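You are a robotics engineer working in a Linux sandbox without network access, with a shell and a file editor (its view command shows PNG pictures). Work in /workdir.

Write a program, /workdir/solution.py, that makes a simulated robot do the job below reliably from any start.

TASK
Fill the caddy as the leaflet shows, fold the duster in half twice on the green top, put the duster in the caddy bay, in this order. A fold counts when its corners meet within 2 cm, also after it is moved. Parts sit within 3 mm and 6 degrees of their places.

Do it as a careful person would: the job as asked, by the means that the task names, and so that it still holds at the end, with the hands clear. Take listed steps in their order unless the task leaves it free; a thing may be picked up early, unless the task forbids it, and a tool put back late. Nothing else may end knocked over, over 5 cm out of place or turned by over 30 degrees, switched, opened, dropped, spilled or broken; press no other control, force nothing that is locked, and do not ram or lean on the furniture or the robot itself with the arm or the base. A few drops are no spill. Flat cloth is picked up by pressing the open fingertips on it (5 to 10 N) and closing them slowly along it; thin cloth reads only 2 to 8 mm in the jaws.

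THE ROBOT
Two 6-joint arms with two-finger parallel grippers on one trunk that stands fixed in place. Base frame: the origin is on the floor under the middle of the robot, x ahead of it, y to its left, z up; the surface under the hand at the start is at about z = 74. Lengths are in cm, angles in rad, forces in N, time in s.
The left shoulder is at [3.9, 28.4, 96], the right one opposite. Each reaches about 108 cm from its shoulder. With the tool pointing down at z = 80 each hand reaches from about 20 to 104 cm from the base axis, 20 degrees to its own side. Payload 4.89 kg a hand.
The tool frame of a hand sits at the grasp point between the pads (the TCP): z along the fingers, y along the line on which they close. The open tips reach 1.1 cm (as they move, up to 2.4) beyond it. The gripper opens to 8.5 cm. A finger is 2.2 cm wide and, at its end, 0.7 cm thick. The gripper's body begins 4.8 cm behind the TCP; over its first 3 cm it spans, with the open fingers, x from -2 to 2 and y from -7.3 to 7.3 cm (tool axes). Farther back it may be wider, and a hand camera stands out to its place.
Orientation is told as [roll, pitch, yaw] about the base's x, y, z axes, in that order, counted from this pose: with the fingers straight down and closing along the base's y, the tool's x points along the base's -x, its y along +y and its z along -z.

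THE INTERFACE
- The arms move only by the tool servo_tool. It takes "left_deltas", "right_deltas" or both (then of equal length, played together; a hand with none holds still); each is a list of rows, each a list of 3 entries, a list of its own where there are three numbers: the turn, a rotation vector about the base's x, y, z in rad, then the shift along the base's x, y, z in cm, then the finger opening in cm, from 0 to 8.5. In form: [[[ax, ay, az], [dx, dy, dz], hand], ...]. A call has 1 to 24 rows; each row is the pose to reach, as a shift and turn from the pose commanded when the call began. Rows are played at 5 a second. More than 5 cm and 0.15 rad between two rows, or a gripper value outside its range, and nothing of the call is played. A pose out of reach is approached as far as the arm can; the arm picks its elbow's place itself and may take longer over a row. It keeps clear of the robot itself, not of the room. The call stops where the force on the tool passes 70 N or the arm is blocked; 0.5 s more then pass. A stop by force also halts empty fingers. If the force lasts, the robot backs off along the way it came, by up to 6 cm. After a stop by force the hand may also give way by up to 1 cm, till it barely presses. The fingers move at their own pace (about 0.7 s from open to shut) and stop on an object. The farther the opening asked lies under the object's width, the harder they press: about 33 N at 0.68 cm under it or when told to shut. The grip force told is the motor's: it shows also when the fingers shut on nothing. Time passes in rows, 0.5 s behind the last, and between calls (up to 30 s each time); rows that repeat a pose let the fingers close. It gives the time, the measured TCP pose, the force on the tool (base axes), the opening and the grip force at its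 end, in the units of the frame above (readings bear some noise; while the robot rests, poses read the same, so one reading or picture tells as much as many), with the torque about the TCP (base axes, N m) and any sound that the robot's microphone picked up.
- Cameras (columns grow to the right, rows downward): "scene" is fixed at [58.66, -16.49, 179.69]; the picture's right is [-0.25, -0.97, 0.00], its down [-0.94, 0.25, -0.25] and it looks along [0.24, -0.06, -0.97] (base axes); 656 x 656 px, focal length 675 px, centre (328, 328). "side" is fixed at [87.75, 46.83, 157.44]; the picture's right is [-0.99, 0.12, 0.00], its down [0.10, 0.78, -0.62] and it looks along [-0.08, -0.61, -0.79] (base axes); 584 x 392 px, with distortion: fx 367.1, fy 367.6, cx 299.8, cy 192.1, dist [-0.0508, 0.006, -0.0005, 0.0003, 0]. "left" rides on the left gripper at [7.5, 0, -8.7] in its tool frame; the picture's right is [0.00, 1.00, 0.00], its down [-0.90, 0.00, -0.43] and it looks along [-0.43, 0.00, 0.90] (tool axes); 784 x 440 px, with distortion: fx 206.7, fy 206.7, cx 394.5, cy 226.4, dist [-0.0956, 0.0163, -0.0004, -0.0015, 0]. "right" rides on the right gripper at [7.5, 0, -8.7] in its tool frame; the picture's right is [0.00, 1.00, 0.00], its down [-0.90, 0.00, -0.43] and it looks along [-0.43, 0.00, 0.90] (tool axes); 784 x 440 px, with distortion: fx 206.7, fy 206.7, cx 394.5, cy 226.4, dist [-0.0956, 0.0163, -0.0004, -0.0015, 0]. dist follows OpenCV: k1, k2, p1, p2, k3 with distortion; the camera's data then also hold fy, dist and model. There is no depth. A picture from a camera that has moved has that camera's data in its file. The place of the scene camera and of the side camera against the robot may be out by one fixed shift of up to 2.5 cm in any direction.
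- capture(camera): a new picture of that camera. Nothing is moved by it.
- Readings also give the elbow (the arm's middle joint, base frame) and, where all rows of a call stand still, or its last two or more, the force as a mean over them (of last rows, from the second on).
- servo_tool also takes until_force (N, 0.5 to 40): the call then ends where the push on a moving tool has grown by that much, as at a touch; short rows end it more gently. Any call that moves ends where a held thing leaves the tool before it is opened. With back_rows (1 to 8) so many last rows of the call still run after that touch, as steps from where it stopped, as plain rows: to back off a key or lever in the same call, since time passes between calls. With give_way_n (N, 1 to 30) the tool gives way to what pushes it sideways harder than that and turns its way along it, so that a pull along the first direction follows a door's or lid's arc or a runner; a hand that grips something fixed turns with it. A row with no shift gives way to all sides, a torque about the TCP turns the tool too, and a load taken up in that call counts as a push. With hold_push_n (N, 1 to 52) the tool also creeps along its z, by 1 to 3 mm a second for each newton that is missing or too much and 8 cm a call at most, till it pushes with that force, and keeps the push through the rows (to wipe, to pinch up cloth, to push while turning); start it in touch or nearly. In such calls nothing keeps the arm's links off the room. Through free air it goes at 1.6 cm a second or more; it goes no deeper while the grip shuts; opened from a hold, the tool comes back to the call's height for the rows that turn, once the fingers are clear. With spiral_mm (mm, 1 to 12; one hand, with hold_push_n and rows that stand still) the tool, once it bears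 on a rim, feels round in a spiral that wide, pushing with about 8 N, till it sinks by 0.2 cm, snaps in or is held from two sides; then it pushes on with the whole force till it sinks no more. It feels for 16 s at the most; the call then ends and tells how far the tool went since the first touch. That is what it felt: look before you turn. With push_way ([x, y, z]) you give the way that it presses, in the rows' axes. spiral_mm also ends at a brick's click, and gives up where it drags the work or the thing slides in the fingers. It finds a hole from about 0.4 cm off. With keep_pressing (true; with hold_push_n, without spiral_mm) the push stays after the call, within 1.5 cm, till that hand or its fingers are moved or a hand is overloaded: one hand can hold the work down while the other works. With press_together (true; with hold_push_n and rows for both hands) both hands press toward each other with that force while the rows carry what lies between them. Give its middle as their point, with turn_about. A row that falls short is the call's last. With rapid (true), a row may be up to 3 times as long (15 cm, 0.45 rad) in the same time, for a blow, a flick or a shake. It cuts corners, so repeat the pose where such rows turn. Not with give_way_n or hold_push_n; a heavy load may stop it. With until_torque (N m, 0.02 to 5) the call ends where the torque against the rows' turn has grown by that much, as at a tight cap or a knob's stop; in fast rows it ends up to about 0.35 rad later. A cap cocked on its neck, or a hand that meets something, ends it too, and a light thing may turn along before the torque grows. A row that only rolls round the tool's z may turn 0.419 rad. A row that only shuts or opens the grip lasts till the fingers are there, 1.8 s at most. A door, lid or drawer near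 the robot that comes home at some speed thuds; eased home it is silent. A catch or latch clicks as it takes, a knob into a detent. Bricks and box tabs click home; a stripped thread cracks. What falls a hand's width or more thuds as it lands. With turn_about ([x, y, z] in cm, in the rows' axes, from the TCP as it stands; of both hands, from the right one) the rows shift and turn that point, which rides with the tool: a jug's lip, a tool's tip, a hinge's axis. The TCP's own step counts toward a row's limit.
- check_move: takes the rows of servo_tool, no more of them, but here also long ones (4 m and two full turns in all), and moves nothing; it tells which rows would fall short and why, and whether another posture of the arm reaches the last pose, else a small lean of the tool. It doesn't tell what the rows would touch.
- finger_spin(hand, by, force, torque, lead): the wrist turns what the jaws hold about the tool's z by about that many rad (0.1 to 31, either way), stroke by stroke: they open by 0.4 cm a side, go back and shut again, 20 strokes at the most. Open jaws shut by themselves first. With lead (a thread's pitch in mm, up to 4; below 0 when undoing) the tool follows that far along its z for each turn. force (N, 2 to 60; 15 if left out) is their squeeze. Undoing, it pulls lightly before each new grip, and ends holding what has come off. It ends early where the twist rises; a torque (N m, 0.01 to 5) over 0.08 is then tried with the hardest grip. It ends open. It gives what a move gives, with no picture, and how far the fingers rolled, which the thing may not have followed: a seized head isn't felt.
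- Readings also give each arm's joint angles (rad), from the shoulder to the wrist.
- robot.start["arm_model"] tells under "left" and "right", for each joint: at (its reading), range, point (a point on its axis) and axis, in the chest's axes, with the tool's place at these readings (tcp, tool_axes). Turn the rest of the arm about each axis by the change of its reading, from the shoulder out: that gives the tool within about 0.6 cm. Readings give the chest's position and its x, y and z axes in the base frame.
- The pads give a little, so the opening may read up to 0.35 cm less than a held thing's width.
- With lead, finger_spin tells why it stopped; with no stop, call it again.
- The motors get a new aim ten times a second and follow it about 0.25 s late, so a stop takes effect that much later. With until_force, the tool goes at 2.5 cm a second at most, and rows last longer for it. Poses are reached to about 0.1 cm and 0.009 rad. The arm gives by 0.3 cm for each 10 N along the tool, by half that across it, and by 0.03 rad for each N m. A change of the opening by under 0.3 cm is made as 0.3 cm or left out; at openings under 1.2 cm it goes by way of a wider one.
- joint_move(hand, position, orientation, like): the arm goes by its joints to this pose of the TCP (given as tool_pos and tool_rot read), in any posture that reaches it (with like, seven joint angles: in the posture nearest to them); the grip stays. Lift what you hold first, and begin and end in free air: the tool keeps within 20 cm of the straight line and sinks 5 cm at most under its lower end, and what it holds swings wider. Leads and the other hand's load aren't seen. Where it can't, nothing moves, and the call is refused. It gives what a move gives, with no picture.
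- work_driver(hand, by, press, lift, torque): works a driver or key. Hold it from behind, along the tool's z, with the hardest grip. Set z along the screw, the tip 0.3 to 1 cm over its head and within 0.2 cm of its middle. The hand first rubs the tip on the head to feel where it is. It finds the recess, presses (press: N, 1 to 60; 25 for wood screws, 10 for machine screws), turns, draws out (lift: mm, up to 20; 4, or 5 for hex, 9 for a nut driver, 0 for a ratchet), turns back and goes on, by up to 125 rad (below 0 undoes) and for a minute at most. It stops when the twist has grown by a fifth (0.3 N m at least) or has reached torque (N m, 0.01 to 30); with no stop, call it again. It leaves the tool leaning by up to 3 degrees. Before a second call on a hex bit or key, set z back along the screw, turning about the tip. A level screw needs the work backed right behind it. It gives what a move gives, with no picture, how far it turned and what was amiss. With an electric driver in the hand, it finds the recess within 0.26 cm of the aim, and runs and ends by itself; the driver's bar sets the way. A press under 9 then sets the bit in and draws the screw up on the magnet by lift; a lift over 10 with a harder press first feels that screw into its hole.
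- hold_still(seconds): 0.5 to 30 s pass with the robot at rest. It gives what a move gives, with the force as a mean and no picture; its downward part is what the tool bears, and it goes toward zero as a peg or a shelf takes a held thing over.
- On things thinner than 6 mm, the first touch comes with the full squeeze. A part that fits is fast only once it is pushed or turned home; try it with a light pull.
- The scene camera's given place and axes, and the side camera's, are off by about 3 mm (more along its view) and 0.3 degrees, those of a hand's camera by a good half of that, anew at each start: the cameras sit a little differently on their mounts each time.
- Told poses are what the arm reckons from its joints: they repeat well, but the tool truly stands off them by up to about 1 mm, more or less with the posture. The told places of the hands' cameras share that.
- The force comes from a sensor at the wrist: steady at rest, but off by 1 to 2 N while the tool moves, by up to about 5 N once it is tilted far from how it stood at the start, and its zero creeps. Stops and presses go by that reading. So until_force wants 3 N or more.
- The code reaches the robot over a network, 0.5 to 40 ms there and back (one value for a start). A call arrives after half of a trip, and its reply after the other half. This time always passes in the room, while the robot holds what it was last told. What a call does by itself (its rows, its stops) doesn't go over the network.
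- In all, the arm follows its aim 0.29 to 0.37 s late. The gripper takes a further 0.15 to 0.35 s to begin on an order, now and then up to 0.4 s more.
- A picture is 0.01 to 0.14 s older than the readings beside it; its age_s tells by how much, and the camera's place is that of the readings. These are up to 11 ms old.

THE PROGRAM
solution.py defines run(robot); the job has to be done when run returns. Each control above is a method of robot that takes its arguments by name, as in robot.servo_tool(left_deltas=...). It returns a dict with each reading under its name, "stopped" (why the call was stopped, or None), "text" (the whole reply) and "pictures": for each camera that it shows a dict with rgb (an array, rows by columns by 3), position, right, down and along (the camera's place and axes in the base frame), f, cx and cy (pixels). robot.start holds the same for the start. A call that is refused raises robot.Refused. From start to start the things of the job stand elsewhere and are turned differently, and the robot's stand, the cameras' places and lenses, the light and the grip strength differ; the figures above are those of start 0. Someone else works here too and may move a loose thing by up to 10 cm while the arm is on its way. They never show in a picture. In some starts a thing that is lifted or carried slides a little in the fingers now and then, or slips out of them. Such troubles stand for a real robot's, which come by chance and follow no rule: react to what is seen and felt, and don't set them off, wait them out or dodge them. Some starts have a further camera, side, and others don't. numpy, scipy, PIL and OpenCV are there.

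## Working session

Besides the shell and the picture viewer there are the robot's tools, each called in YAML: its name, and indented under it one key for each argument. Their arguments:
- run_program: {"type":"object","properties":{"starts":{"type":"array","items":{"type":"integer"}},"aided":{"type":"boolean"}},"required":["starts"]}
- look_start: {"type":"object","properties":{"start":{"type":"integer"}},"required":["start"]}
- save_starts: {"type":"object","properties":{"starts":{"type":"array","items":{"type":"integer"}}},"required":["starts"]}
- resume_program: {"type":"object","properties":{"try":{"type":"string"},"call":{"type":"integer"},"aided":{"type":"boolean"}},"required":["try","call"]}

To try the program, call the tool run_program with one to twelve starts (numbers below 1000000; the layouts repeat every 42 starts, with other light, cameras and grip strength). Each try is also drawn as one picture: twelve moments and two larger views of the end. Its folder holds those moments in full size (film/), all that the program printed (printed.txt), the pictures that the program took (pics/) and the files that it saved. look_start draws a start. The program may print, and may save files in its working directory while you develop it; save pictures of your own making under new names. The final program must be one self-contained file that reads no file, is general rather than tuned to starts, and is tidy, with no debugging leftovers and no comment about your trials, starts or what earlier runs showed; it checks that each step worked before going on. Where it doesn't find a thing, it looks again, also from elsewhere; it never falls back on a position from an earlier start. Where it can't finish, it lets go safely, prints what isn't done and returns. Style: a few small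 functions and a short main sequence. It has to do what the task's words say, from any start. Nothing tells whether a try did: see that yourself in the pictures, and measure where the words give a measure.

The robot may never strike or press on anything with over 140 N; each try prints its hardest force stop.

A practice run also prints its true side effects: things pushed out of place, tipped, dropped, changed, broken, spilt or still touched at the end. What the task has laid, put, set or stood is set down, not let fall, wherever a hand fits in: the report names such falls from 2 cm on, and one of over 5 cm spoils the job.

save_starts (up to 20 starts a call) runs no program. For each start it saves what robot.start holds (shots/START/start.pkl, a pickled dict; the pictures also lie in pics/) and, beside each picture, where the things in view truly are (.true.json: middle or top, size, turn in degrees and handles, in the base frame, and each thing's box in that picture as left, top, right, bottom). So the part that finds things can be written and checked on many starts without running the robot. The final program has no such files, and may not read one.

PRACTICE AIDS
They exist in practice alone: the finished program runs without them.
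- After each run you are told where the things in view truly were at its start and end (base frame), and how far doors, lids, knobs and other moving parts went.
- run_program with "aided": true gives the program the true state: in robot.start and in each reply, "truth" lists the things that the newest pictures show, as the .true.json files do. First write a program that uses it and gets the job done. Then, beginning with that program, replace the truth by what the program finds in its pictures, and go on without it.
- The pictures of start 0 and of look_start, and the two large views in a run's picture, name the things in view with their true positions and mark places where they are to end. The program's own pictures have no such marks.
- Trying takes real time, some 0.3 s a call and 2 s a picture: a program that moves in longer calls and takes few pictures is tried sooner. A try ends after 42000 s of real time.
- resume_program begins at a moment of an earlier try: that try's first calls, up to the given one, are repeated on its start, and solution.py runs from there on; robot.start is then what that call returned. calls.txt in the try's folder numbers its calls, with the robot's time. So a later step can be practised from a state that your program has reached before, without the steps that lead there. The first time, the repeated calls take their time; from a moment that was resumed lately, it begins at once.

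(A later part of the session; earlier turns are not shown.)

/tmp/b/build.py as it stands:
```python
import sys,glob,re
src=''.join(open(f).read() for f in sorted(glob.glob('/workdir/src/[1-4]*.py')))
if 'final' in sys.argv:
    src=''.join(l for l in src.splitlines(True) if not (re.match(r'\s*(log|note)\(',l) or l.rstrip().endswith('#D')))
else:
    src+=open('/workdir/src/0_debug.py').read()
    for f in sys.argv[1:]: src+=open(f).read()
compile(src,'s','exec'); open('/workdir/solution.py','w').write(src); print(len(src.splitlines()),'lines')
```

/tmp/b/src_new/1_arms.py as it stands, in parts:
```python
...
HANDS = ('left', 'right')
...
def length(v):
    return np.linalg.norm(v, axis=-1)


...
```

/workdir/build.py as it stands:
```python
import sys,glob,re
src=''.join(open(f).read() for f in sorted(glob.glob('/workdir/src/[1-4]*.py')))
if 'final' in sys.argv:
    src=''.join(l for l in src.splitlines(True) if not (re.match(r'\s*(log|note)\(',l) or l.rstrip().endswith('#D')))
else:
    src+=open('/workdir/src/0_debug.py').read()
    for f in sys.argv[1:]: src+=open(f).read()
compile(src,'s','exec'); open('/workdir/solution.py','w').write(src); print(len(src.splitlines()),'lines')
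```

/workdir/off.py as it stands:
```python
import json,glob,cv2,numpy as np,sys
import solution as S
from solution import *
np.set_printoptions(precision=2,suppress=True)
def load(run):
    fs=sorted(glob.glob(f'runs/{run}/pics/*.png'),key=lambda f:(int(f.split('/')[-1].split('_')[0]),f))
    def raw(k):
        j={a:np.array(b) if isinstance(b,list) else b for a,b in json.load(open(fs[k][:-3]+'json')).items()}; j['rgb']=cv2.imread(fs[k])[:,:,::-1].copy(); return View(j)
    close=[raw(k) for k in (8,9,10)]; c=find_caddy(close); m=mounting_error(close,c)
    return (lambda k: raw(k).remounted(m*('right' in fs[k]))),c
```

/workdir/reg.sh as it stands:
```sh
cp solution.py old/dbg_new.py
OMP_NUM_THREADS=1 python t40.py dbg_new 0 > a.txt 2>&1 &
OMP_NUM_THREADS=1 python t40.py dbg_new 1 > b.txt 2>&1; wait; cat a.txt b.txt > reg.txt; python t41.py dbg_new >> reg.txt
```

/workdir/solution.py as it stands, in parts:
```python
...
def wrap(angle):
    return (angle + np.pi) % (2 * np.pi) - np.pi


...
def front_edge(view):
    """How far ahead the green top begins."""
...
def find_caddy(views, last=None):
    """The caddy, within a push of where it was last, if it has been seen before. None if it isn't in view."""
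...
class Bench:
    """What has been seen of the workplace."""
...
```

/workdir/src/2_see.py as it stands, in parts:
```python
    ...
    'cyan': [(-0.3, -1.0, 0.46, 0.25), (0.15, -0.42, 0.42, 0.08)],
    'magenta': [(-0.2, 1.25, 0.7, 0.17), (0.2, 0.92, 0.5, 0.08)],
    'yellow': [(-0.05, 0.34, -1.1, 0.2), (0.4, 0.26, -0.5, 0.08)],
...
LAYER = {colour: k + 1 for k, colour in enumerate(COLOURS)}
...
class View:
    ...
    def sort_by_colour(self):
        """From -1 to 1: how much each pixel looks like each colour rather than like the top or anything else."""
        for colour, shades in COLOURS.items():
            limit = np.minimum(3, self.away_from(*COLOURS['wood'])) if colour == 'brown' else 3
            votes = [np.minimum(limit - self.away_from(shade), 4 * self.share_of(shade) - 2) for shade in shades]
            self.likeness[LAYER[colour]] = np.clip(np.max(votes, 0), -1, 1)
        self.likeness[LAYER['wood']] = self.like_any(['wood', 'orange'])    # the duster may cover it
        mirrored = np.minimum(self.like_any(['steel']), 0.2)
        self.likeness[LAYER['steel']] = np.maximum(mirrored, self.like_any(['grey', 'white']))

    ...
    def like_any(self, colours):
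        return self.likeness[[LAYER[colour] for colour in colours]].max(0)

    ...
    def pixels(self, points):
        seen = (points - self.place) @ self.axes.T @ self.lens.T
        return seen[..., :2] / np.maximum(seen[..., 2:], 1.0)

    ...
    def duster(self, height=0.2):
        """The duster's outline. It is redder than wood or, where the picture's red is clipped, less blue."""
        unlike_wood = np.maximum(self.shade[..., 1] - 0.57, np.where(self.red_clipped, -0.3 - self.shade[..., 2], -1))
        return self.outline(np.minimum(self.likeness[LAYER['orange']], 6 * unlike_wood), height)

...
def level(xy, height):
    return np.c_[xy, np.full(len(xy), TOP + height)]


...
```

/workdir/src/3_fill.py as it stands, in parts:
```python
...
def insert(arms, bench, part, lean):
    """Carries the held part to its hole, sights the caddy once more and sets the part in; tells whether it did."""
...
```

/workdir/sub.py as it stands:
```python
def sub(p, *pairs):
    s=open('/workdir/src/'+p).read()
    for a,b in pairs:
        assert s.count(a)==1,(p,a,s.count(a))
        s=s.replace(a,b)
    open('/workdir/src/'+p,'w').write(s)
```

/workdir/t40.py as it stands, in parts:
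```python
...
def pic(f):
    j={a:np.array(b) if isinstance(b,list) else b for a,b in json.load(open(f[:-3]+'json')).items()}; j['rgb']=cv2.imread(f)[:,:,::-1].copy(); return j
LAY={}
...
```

```bash
cd /workdir; sed -i 's/np.where(self.red_clipped, -0.3 - self/np.where(self.red_clipped, -0.31 - self/' src/2_see.py; python build.py; cat t40.py | cut -c1-260; cat t41.py | cut -c1-260
```

```text
1307 lines
# replays surveys and close looks with the current finder; writes rows to reg_<tag>.pkl
import json,glob,pickle,sys,cv2,re,numpy as np,importlib
sys.path.insert(0,'old'); S=importlib.import_module(sys.argv[1]); globals().update({k:v for k,v in vars(S).items() if not k.startswith('__')})
NAMES=[S._NAMES[p.name] for p in PARTS]
def pic(f):
    j={a:np.array(b) if isinstance(b,list) else b for a,b in json.load(open(f[:-3]+'json')).items()}; j['rgb']=cv2.imread(f)[:,:,::-1].copy(); return j
LAY={}
for s in range(200,280):
    for c in ('scene','left','right'): LAY.setdefault(s%42,{}).update({t['name']:t for t in json.load(open(f'shots/{s}/pics/000_{c}.true.json'))['things']})
runs={}
for d in sorted(glob.glob('runs/*')):
    if d[5:8] in ('044','048','054','061','062','063','064','065') and len(glob.glob(d+'/pics/*.png'))>70: runs[int(d.split('start')[1]),len(glob.glob(d+'/k*.pkl'))>0]=d
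rows=[]
def rec(d,k,kind,b,i,t):
    p=PARTS[i]; sp=b.spots[p]; rated=S._T['rated']; r=next((r for r,s in rated if sp is not None and s.foot is sp.foot),0)
    wrong=max([r for r,s in rated if length(middle(p,s)-t['centre'])>3],default=-1)
    rows.append(dict(run=d[5:],k=k,kind=kind,i=i,r=r,wrong=wrong,alt=max([r for r,s in rated if s.axis is not UP],default=-1),err=None if sp is None else middle(p,sp)-t['centre'],tilt=t['tilt'],z=t['centre'][2]-tall(p)/2,got=None if sp is None else np.degrees(
for (s,aided),d in list(runs.items())[int(sys.argv[2])::2]:
    if not aided and (s,True) in runs: continue
    fs=sorted(glob.glob(d+'/pics/*.png'),key=lambda f:(int(f.split('/')[-1].split('_')[0]),f)); zs=[json.load(open(f[:-3]+'json'))['position'][2] for f in fs[:32]]
    k0=min((k for k in range(8,25) if abs(zs[k+3]-99)<.4 and 'left' in fs[k+4]),default=None)
    if k0 is None: continue
    close=[View(pic(fs[k])) for k in range(k0,k0+3)]; b=Bench(); b.caddy=find_caddy(close); m=mounting_error(close,b.caddy)
    V=lambda k: View(pic(fs[k])).remounted(m*('right' in fs[k]))
    T=LAY[s%42]; b.front=T['green top']['top'][0]-36; b.duster=np.array(T['duster']['centre'][:2]); sv=[V(k) for k in range(4,8)]
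    for i,p in enumerate(PARTS): b.see_part(sv,p); rec(d,4,'far',b,i,T[NAMES[i]])
    if aided:
        for k,n in re.findall(r'fit!? (\d+) ([a-z ]+) near',open(d+'/log.txt').read()):
            k=int(k); i=[p.name for p in PARTS].index(n); T={}
            for kk in (k-1,k): T.update({t['name']:t for t in pickle.load(open(d+'/k%03d.pkl'%kk,'rb'))['truth']})
            if NAMES[i] not in T: continue
            t=T[NAMES[i]]; vs=[View(x['pic']).remounted(m*(x['hand']=='right')) for kk in (k-1,k) for x in [pickle.load(open(d+'/k%03d.pkl'%kk,'rb'))]]
            if 'caddy' in T and length(b.caddy[:2]-T['caddy']['centre'][:2])>1: b.caddy=np.r_[T['caddy']['centre'][:2],np.radians(T['caddy']['yaw'])]
            if length(t['centre'][:2]-b.caddy[:2])<20: b.see_caddy(vs)
            b.see_part(vs,PARTS[i],np.array(t['centre'])); rec(d,k,'near',b,i,t)
pickle.dump(rows,open(f'reg_{sys.argv[1]}_{sys.argv[2]}.pkl','wb'))
import pickle,sys,numpy as np
np.set_printoptions(precision=2,suppress=True)
N='cy ma ye bl mag drop dab cray st'.split()
for tag in sys.argv[1:]:
    R=sum([pickle.load(open(f'reg_{tag}_{j}.pkl','rb')) for j in (0,1)],[]); print('==',tag,len(R))
    cls=lambda r:'far' if r['kind']=='far' else 'fallen' if r['tilt']>3 else 'seat' if abs(r['z']-74.8)<.15 else 'free'
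    for c in ('far','free','seat'):
        print(c,*['%s %.2f/%.2f/%.2f/%.2f'%(N[i],min(r['r'] for r in q),max(r['wrong'] for r in q),np.percentile([r['r']-r['alt'] for r in q],2),np.percentile([np.hypot(*r['err'][:2]) for r in q if r['err'] is not None],95)) for i in range(9) for q in [[r for 
    for r in R:
        c=cls(r)
        if r['err'] is None or np.linalg.norm(r['err'])>dict(far=1.5,fallen=1).get(c,.6) or (c!='far' and abs(r['got']-r['tilt'])>(25 if c=='fallen' else 1)) or r['seated']!=(c=='seat'):
            print('  ',r['run'].replace('_start',':'),r['k'],c,N[r['i']],'r %.2f'%r['r'],r['err'],r['tilt'],r['got'] and round(r['got']),r['seated'])
```

```bash
cd /workdir; python - <<'E'
s=open('t40.py').read()
s=s.replace("('044','048','054','061','062','063','064','065')","('070',)")
s=s.replace("rows=[]\n","""rows=[]; GAIN=1; _V=View
def View(j): return _V({**j,'rgb':np.uint8(np.clip(j['rgb']*GAIN,0,255))})
def green(f):
    im=cv2.imread(f)[60:240:3,250:540:3].astype(float); m=(im[...,1]>im[...,2]*1.12)&(im[...,1]>im[...,0]*1.02); return np.median(im[...,1][m]) if m.mean()>.2 else np.nan
""")
s=s.replace("    close=[View(pic(fs[k])) for k in range(k0,k0+3)]; b=Bench(); b.caddy=find_caddy(close);","""    GAIN=float(sys.argv[3])/np.nanpercentile([green(f) for f in fs[::3] if 'right' in f],85); t=LAY[s%42]['caddy']; tc=np.r_[t['centre'][:2],np.radians(t['yaw'])]
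    close=[View(pic(fs[k])) for k in range(k0,k0+3)]; b=Bench(); b.caddy=find_caddy(close); far=find_caddy([View(pic(fs[k])) for k in range(4,8)])
    print(s,round(GAIN,2),*[None if c is None else wrap(c-tc).round(2) for c in (far,b.caddy)],front_edge(View(pic(fs[k0+3]))).round(1))
    if b.caddy is None: b.caddy=tc
   """)
open('t54.py','w').write(s)
E
cat > reg2.sh <<'E'
cp solution.py old/dbg_over.py
OMP_NUM_THREADS=1 python t54.py dbg_over 0 $1 > a.txt 2>&1 &
OMP_NUM_THREADS=1 python t54.py dbg_over 1 $1 > b.txt 2>&1; wait; cat a.txt b.txt > reg2.txt; python t41.py dbg_over >> reg2.txt
E
time bash reg2.sh 225; wc -l reg2.txt; head -34 reg2.txt | cut -c1-250
```

```text
80 reg2.txt
121 1.47 None None 50.6
127 1.46 None None 55.9
224 1.76 None [-0.04  0.09 -0.01] 56.0
245 1.41 [-0.13 -0.31 -0.  ] None 60.9
272 1.86 None None 51.1
123 1.68 [ 0.12 -0.14 -0.  ] [ 0.06 -0.07 -0.  ] 51.1
205 1.81 [ 0.02 -0.2  -0.01] [-0.   -0.   -0.01] 51.1
228 1.6 None [ 0.04 -0.   -0.  ] 61.1
252 1.6 None None 55.8
== dbg_over 342
far | cy 0.37/-0.10/0.00/0.47 | ma 0.00/-0.39/-0.09/0.18 | ye 0.41/0.08/0.00/0.55 | bl 0.78/0.72/0.04/0.35 | mag 0.84/0.54/0.00/0.69 | drop 0.70/0.37/0.01/1.04 | dab 0.70/0.68/0.02/0.75 | cray 0.69/0.14/0.00/0.85 | st 0.73/0.37/0.00/0.80
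free | cy 0.00/0.46/0.00/0.70 | ma 0.81/-1.00/0.00/0.37 | ye 0.82/-1.00/0.00/0.48 | bl 0.78/0.53/0.00/0.63 | mag 0.00/0.79/-0.01/1.23 | drop 0.52/0.35/0.00/0.85 | dab 0.79/0.28/0.01/0.49 | cray 0.81/-1.00/0.01/0.48 | st 0.79/0.37/0.01/0.76
seat | cy 0.57/-1.00/0.01/0.62 | ma 0.00/-1.00/-0.50/0.20 | ye 0.00/0.47/-0.50/0.16 | bl 0.58/0.16/0.00/0.89 | mag 0.72/0.33/0.00/0.58 | drop 0.55/0.36/0.02/0.47 | dab 0.66/0.08/0.01/0.52 | cray 0.71/0.42/0.04/0.56 | st 0.62/0.41/0.03/0.55
   070:121 29 free mag r 0.00 None 0 None False
   070:121 78 seat ye r 0.00 None 0 None False
   070:127 24 seat ye r 0.00 None 0 None False
   070:127 29 free mag r 0.00 None 0 None False
   070:127 81 seat ye r 0.00 None 0 None False
   070:224 13 free cy r 0.00 None 0 None False
   070:224 30 free mag r 0.00 None 0 None False
   070:224 33 free mag r 0.00 None 0 None False
   070:245 30 fallen ma r 0.00 None 90 None False
   070:272 4 far cy r 0.58 [-0.2  -0.45  2.24] 0 5 False
   070:272 4 far ma r 0.00 None 0 None False
   070:272 4 far mag r 0.84 [-0.31 -0.87  2.53] 0 6 False
   070:272 4 far drop r 0.71 [ 1.38 -0.63  0.  ] 0 0.0 False
   070:272 4 far st r 0.80 [ 0.08 -1.08  1.55] 0 10 False
   070:272 11 free cy r 0.82 [-0.58 -0.06  2.46] 0 3 False
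   070:272 13 fallen cy r 0.75 [-0.54  0.27  2.26] 90 26 False
   070:272 15 fallen cy r 0.74 [-0.58  0.54  2.27] 90 12 False
   070:272 17 fallen cy r 0.77 [-0.6   0.35  2.38] 90 20 False
   070:272 19 free cy r 0.62 [-0.12  0.75  2.02] 0 26 False
   070:272 25 free cy r 0.77 [-0.64 -0.01  2.42] 0 2 False
   070:272 27 fallen cy r 0.70 [-0.51 -0.14  2.66] 90 97 False
real	5m47.004s
user	10m46.273s
sys	0m1.274s
```

```bash
cd /workdir; cat > t55.py <<'E'
from off import *
def green(im):
    im=im[60:240:3,250:540:3].astype(float); m=(im[...,1]>im[...,2]*1.12)&(im[...,1]>im[...,0]*1.02); return np.median(im[...,1][m]) if m.mean()>.2 else np.nan
if len(sys.argv)<2:
  g=sorted((green(cv2.imread(f)),f[6:9]+f[-8]) for f in glob.glob('shots/*/pics/*t.png') if green(cv2.imread(f))>0); print(len(g),[(int(a),b) for a,b in g[-9:]+g[:3]])
ims=[]
for run,k,gain in (('070_start121',9,1.47),('070_start127',9,1.46),('070_start272',9,1.86),('070_start252',9,1.6),('065_start128',9,1)):
    fs=sorted(glob.glob(f'runs/{run}/pics/*.png'),key=lambda f:(int(f.split('/')[-1].split('_')[0]),f))
    j={a:np.array(b) if isinstance(b,list) else b for a,b in json.load(open(fs[k][:-3]+'json')).items()}; j['rgb']=np.uint8(np.clip(cv2.imread(fs[k])[:,:,::-1]*float(gain),0,255))
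    v=View(j); im=cv2.undistort(j['rgb'],v.lens,j['dist'])[:248,:,::-1]
    ims.append(cv2.resize(np.vstack([im,cv2.cvtColor(np.uint8(127+127*v.like_any(['wood'])),8)])[:,180:620],None,fx=.45,fy=.45,interpolation=cv2.INTER_AREA))
cv2.imwrite('v/m.png',np.hstack(ims))
E
python t55.py
```

```text
190 [(158, '240i'), (159, '226i'), (160, '241l'), (160, '274l'), (161, '219l'), (163, '209i'), (171, '240l'), (172, '12/l'), (182, '252l'), (103, '228l'), (103, '233l'), (107, '201i')]
```

View /workdir/v/m.png

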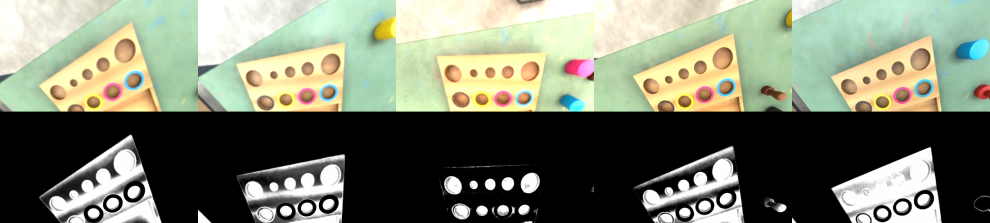

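```bash
cd /workdir; python - <<'E'
from sub import sub
sub('2_see.py',("""        self.likeness[LAYER['wood']] = self.like_any(['wood', 'orange'])    # the duster may cover it
""","""        bleached = self.red_clipped & (abs(self.shade[..., 2] + 0.18) < 0.16)
        self.likeness[LAYER['wood']] = np.where(bleached, 1, self.like_any(['wood', 'orange']))  # a duster may cover it
"""))
E
python build.py; bash reg2.sh 225; wc -l reg2.txt; head -40 reg2.txt | cut -c1-250
```

```text
1308 lines
27 reg2.txt
121 1.47 [-0.09 -0.59 -0.01] [-0.11  0.31 -0.02] 50.6
127 1.46 [ 0.05 -0.14  0.  ] [-0.09  0.15  0.  ] 55.9
224 1.76 [-0.07 -0.11 -0.  ] [-0.03  0.11 -0.  ] 56.0
245 1.41 [-0.14 -0.32 -0.  ] [ 0.    0.11 -0.  ] 60.9
272 1.86 [-0.17 -0.03  0.  ] [-0.09 -0.03  0.  ] 51.1
123 1.68 [ 0.05 -0.14 -0.  ] [ 0.07 -0.07 -0.  ] 51.1
205 1.81 [ 0.01 -0.2  -0.01] [ 0.   -0.   -0.01] 51.1
228 1.6 [ 0.07 -0.02 -0.  ] [ 0.04  0.01 -0.01] 61.1
252 1.6 [-0.19 -0.31  0.  ] [-0.13  0.13 -0.  ] 55.8
== dbg_over 342
far | cy 0.37/-0.10/0.03/0.38 | ma 0.00/-0.30/-0.10/0.16 | ye 0.41/0.09/0.00/0.22 | bl 0.79/0.71/0.03/0.19 | mag 0.85/0.55/0.01/0.35 | drop 0.69/0.31/0.04/0.31 | dab 0.65/0.69/0.01/0.25 | cray 0.69/0.24/0.00/0.50 | st 0.73/0.43/0.00/0.32
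free | cy 0.00/-0.46/0.07/0.09 | ma 0.88/-1.00/0.07/0.10 | ye 0.91/-1.00/0.06/0.11 | bl 0.88/0.55/0.07/0.09 | mag 0.00/0.76/-0.00/0.19 | drop 0.00/0.40/-0.25/0.20 | dab 0.86/0.33/0.08/0.10 | cray 0.87/-1.00/0.05/0.17 | st 0.83/0.32/0.06/0.18
seat | cy 0.57/-1.00/0.07/0.16 | ma 0.60/-1.00/0.09/0.16 | ye 0.00/0.16/-0.31/0.14 | bl 0.70/0.17/0.10/0.14 | mag 0.88/0.40/0.16/0.17 | drop 0.86/0.39/0.12/0.21 | dab 0.83/0.32/0.13/0.18 | cray 0.94/0.38/0.19/0.13 | st 0.80/0.47/0.17/0.11
   070:121 29 free mag r 0.00 None 0 None False
   070:127 29 free mag r 0.00 None 0 None False
   070:224 13 free cy r 0.00 None 0 None False
   070:224 30 free mag r 0.00 None 0 None False
   070:224 33 free mag r 0.00 None 0 None False
   070:245 30 fallen ma r 0.00 None 90 None False
   070:272 4 far ma r 0.00 None 0 None False
   070:272 15 fallen cy r 0.75 [ 0.03  0.34 -0.1 ] 90 13 False
   070:272 58 free drop r 0.00 None 0 None False
   070:272 113 seat ye r 0.00 None 0 None False
   070:123 4 far ma r 0.00 None 0 None False
   070:123 29 free mag r 0.00 None 0 None False
   070:205 29 free mag r 0.00 None 0 None False
   070:228 32 free mag r 0.00 None 0 None False
```

```bash
cd /workdir; python - <<'E'
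from sub import sub
sub('2_see.py',("(0.2, 0.92, 0.5, 0.08)],","(0.2, 0.92, 0.5, 0.08), (0.05, 0.6, 0.47, 0.06)],"))
E
python build.py; bash reg2.sh 225; tail -n +11 reg2.txt | grep -v "free mag" | cut -c1-90; cp reg.txt reg_prev.txt; (nohup bash reg.sh >/dev/null 2>&1 &)
```

```text
1308 lines
far | cy 0.37/-0.10/0.03/0.37 | ma 0.59/-0.34/0.05/0.30 | ye 0.42/0.06/0.00/0.26 | bl 0.80
free | cy 0.00/-0.46/0.07/0.11 | ma 0.92/-1.00/0.07/0.11 | ye 0.91/-1.00/0.06/0.11 | bl 0.
seat | cy 0.58/-1.00/0.06/0.15 | ma 0.63/-1.00/0.09/0.17 | ye 0.00/0.16/-0.47/0.14 | bl 0.
   070:127 24 seat ye r 0.00 None 0 None False
   070:127 81 seat ye r 0.00 None 0 None False
   070:224 13 free cy r 0.00 None 0 None False
   070:245 4 far cray r 0.72 [-0.52 -0.33  1.48] 0 14 False
   070:245 30 fallen ma r 0.00 None 90 None False
   070:272 58 free drop r 0.00 None 0 None False
   070:272 113 seat ye r 0.00 None 0 None False
   070:252 86 seat ye r 0.00 None 0 None False
```

```bash
cd /workdir; cat > t56.py <<'E'
# old against new duster outlines on all recorded duster-stage pictures with clipped red
import sys,json,glob,cv2,numpy as np
sys.path.insert(0,'old'); import final_d as O, solution as N
n=0
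for d in sorted(glob.glob('runs/04[8]*')+glob.glob('runs/06[35]*')+glob.glob('runs/07[04]*')):
    fs=sorted(glob.glob(d+'/pics/*.png'),key=lambda f:(int(f.split('/')[-1].split('_')[0]),f)); bad=[]
    k0=next((k for k in range(55,len(fs)) if 'left' in fs[k] and json.load(open(fs[k][:-3]+'json'))['position'][2]>108),None)
    if k0 is None or '309' in d: continue
    for k in range(k0,len(fs)-18):
        im=cv2.imread(fs[k])
        if ((im[:248,:,2]>233)&(im[:248,:,0]<200)).sum()<20: continue
        j={a:np.array(b) if isinstance(b,list) else b for a,b in json.load(open(fs[k][:-3]+'json')).items()}; j['rgb']=im[:,:,::-1].copy(); n+=1
        a,b=O.View(j).duster(),N.View(j).duster()
        if (a is None)!=(b is None): bad.append((k,'none'))
        elif a is not None and N.length(a[:,None]-b).min(0).max()>.4: bad.append((k,round(float(N.length(a[:,None]-b).min(0).max()),1)))
    if bad: print(d,bad)
print(n,'pictures')
E
timeout 560 python t56.py
```

```text
runs/070_start252 [(63, 0.6), (70, 1.1)]
716 pictures
```

```bash
cd /workdir; cat > t57.py <<'E'
from off import *
import pickle; sys.path.insert(0,'old'); import final_d as O
ims=[]
for run,k,gain,name in (('127',24,1.46,'yellow ink pot'),('252',86,1.6,'yellow ink pot'),('272',113,1.86,'yellow ink pot'),('224',13,1.76,'cyan ink pot')):
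    for kk in (k-1,k):
        x=pickle.load(open(f'runs/070_start{run}/k{kk:03d}.pkl','rb')); j=x['pic']; j['rgb']=np.uint8(np.clip(j['rgb']*gain,0,255)); v=View(j)
        t=[t for t in x['truth'] if t['name']==name]
        if not t: continue
        u=np.int32(v.pixels(np.array(t[0]['centre'])+[0,0,2.1])); im=cv2.undistort(j['rgb'],v.lens,np.array(j['dist']))
        if u[1]<248: print(run,kk,im[u[1],u[0]],v.shade[u[1],u[0]])
    ims.append(cv2.getRectSubPix(im[:,:,::-1].copy(),(130,170),tuple(map(float,u))))
fs=sorted(glob.glob('runs/070_start252/pics/*.png'),key=lambda f:(int(f.split('/')[-1].split('_')[0]),f))
for k in (63,70):
    j={a:np.array(b) if isinstance(b,list) else b for a,b in json.load(open(fs[k][:-3]+'json')).items()}; j['rgb']=cv2.imread(fs[k])[:,:,::-1].copy(); v=View(j)
    im=cv2.undistort(cv2.imread(fs[k]),v.lens,j['dist']); u=np.int32(v.pixels(level(v.duster(),.2))); cv2.polylines(im,[u],True,(255,0,0),1); ims.append(cv2.getRectSubPix(im,(220,170),tuple(map(float,u.mean(0)))))
cv2.imwrite('v/m.png',np.hstack(ims))
E
python t57.py
```

```text
127 23 [255 255  83] [-0.15  0.21 -0.89]
127 24 [255 255 160] [ 0.06  0.21 -0.29]
252 85 [255 255  80] [-0.15  0.15 -0.85]
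252 86 [255 255  91] [-0.14  0.16 -0.74]
272 112 [255 255  76] [-0.25  0.08 -0.88]
272 113 [255 255  70] [-0.15  0.11 -0.96]
```

View /workdir/v/m.png

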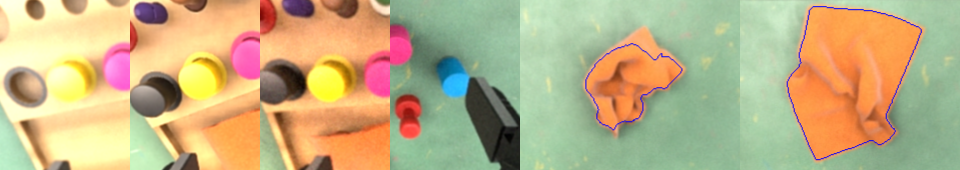

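```bash
cd /workdir; cat > t58.py <<'E'
# duster outlines under synthetic overexposure against the plain ones
from off import *
def green(im):
    im=im[60:240:3,250:540:3].astype(float); m=(im[...,1]>im[...,2]*1.12)&(im[...,1]>im[...,0]*1.02); return np.median(im[...,1][m]) if m.mean()>.2 else np.nan
R=[]
for d in sorted(glob.glob('runs/06[5]*')+glob.glob('runs/07[04]*')):
    fs=sorted(glob.glob(d+'/pics/*.png'),key=lambda f:(int(f.split('/')[-1].split('_')[0]),f))
    k0=next((k for k in range(55,len(fs)) if 'left' in fs[k] and json.load(open(fs[k][:-3]+'json'))['position'][2]>108),None)
    if k0 is None or '309' in d or 'Stopped' in open(d+'/printed.txt').read(): continue
    t=[t for t in json.load(open(f"shots/{210+int(d.split('start')[1])%42}/pics/000_scene.true.json"))['things'] if t['name']=='caddy']
    if not t: continue
    c=np.r_[t[0]['centre'][:2],np.radians(t[0]['yaw'])]
    g={h:np.nanpercentile([green(cv2.imread(f)) for f in fs[::3] if h in f],85) for h in HANDS}
    for k in np.linspace(k0,len(fs)-19,7).astype(int):
        j={a:np.array(b) if isinstance(b,list) else b for a,b in json.load(open(fs[k][:-3]+'json')).items()}; im=cv2.imread(fs[k])[:,:,::-1]; h='left' if 'left' in fs[k] else 'right'
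        o=[(lambda v:v.duster(c) if len(sys.argv)>1 else v.duster())(View({**j,'rgb':np.uint8(np.clip(im*(G/g[h]),0,255))})) for G in (g[h],185,205,225)]
        if o[0] is None: continue
        R.append([99 if b is None else max(length(o[0][:,None]-b).min(0).max(),length(o[0][:,None]-b).min(1).max()) for b in o[1:]]+[k==len(fs)-19])
R=np.array(R)
for bay in (0,1): r=R[R[:,3]==bay,:3]; print(bay,len(r),(r>1).mean(0),(r>3).mean(0))
E
timeout 570 python t58.py
```

```text
0 165 [0.05 0.11 0.27] [0.02 0.04 0.1 ]
1 28 [0.   0.04 0.04] [0.   0.04 0.04]
```

```bash
cd /workdir; for i in $(seq 56); do pgrep -f "t4[01].py dbg" >/dev/null || break; sleep 10; done; pgrep -f "t4[01].py dbg" | wc -l
```

```text
2
```

```bash
cd /workdir; for i in $(seq 56); do pgrep -f "t4[01].py dbg" >/dev/null || break; sleep 10; done; pgrep -f "t4[01].py dbg" | wc -l
```

```text
0
```

```bash
cd /workdir; for i in $(seq 56); do pgrep -f "t4[01].py dbg" >/dev/null || break; sleep 10; done; pgrep -f "t4[01].py dbg" | wc -l; cut -c1-130 reg.txt
```

```text
0
== dbg_new 1375
far | cy 0.48/0.28/0.02/0.32 | ma 0.79/0.52/0.00/0.33 | ye 0.82/0.53/0.02/0.25 | bl 0.77/0.74/0.01/0.34 | mag 0.84/0.56/0.02/0.32 
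free | cy 0.88/-0.52/0.04/0.28 | ma 0.85/-0.30/0.06/0.19 | ye 0.91/-1.00/0.05/0.18 | bl 0.89/0.57/0.07/0.32 | mag 0.91/0.59/0.05/0
seat | cy 0.65/-1.00/0.08/0.18 | ma 0.67/-1.00/0.10/0.21 | ye 0.63/-1.00/0.09/0.17 | bl 0.71/0.35/0.10/0.22 | mag 0.85/0.27/0.09/0
   054:22 33 fallen mag r 0.78 [-0.63  0.39  1.67] 90 138 False
   062:47 4 far dab r 0.65 [-13.24 -33.46   2.2 ] 0 0.0 False
   062:65 52 fallen bl r 0.82 [1.65 0.05 0.27] 90 97 False
   063:35 4 far cray r 0.74 [-0.63 -0.31  1.48] 0 13 False
   064:37 64 free drop r 0.00 None 0 None False
   064:37 70 fallen drop r 0.00 None 90 None False
   064:37 85 seat drop r 0.72 [ 0.57 -0.12 -0.04] 0 8 False
```

```bash
cd /workdir; timeout 540 python t34.py 2>&1 | tail -4 | cut -c1-200; python build.py final; cp solution.py old/final_e.py; rm -rf old/src_e; cp -r src old/src_e; awk 'length>120' solution.py | wc -l; grep -c -E "\b(note|keep|keep_fit|mark)\(| log\(|#D|truth|pickle" solution.py
```

```text
1262 lines
0
0
```

```bash
cd /workdir; tail -5 t34.py | cut -c1-220
```

```text
    if r is None or c is None: print(run,'NONE',r,c); continue
    l,a=match_caddy(sv,r); o=match_caddy(sv,r,4)[0]
    e=np.r_[length((r-c)[:2]),wrap(r[2]-c[2])]
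    l2,a2=match_caddy(close,c); o2=match_caddy(close,c,4)[0]
    print(run[5:].replace('_start',':'),'BAD %s'%e if e[0]>1 or abs(e[1])>.05 else '',k0,'%.2f %.2f | %.2f %.2f;'%(l/a,(2*l-o)/a,l2/a2,(2*l2-o2)/a2),flush=True,end=' ')
```

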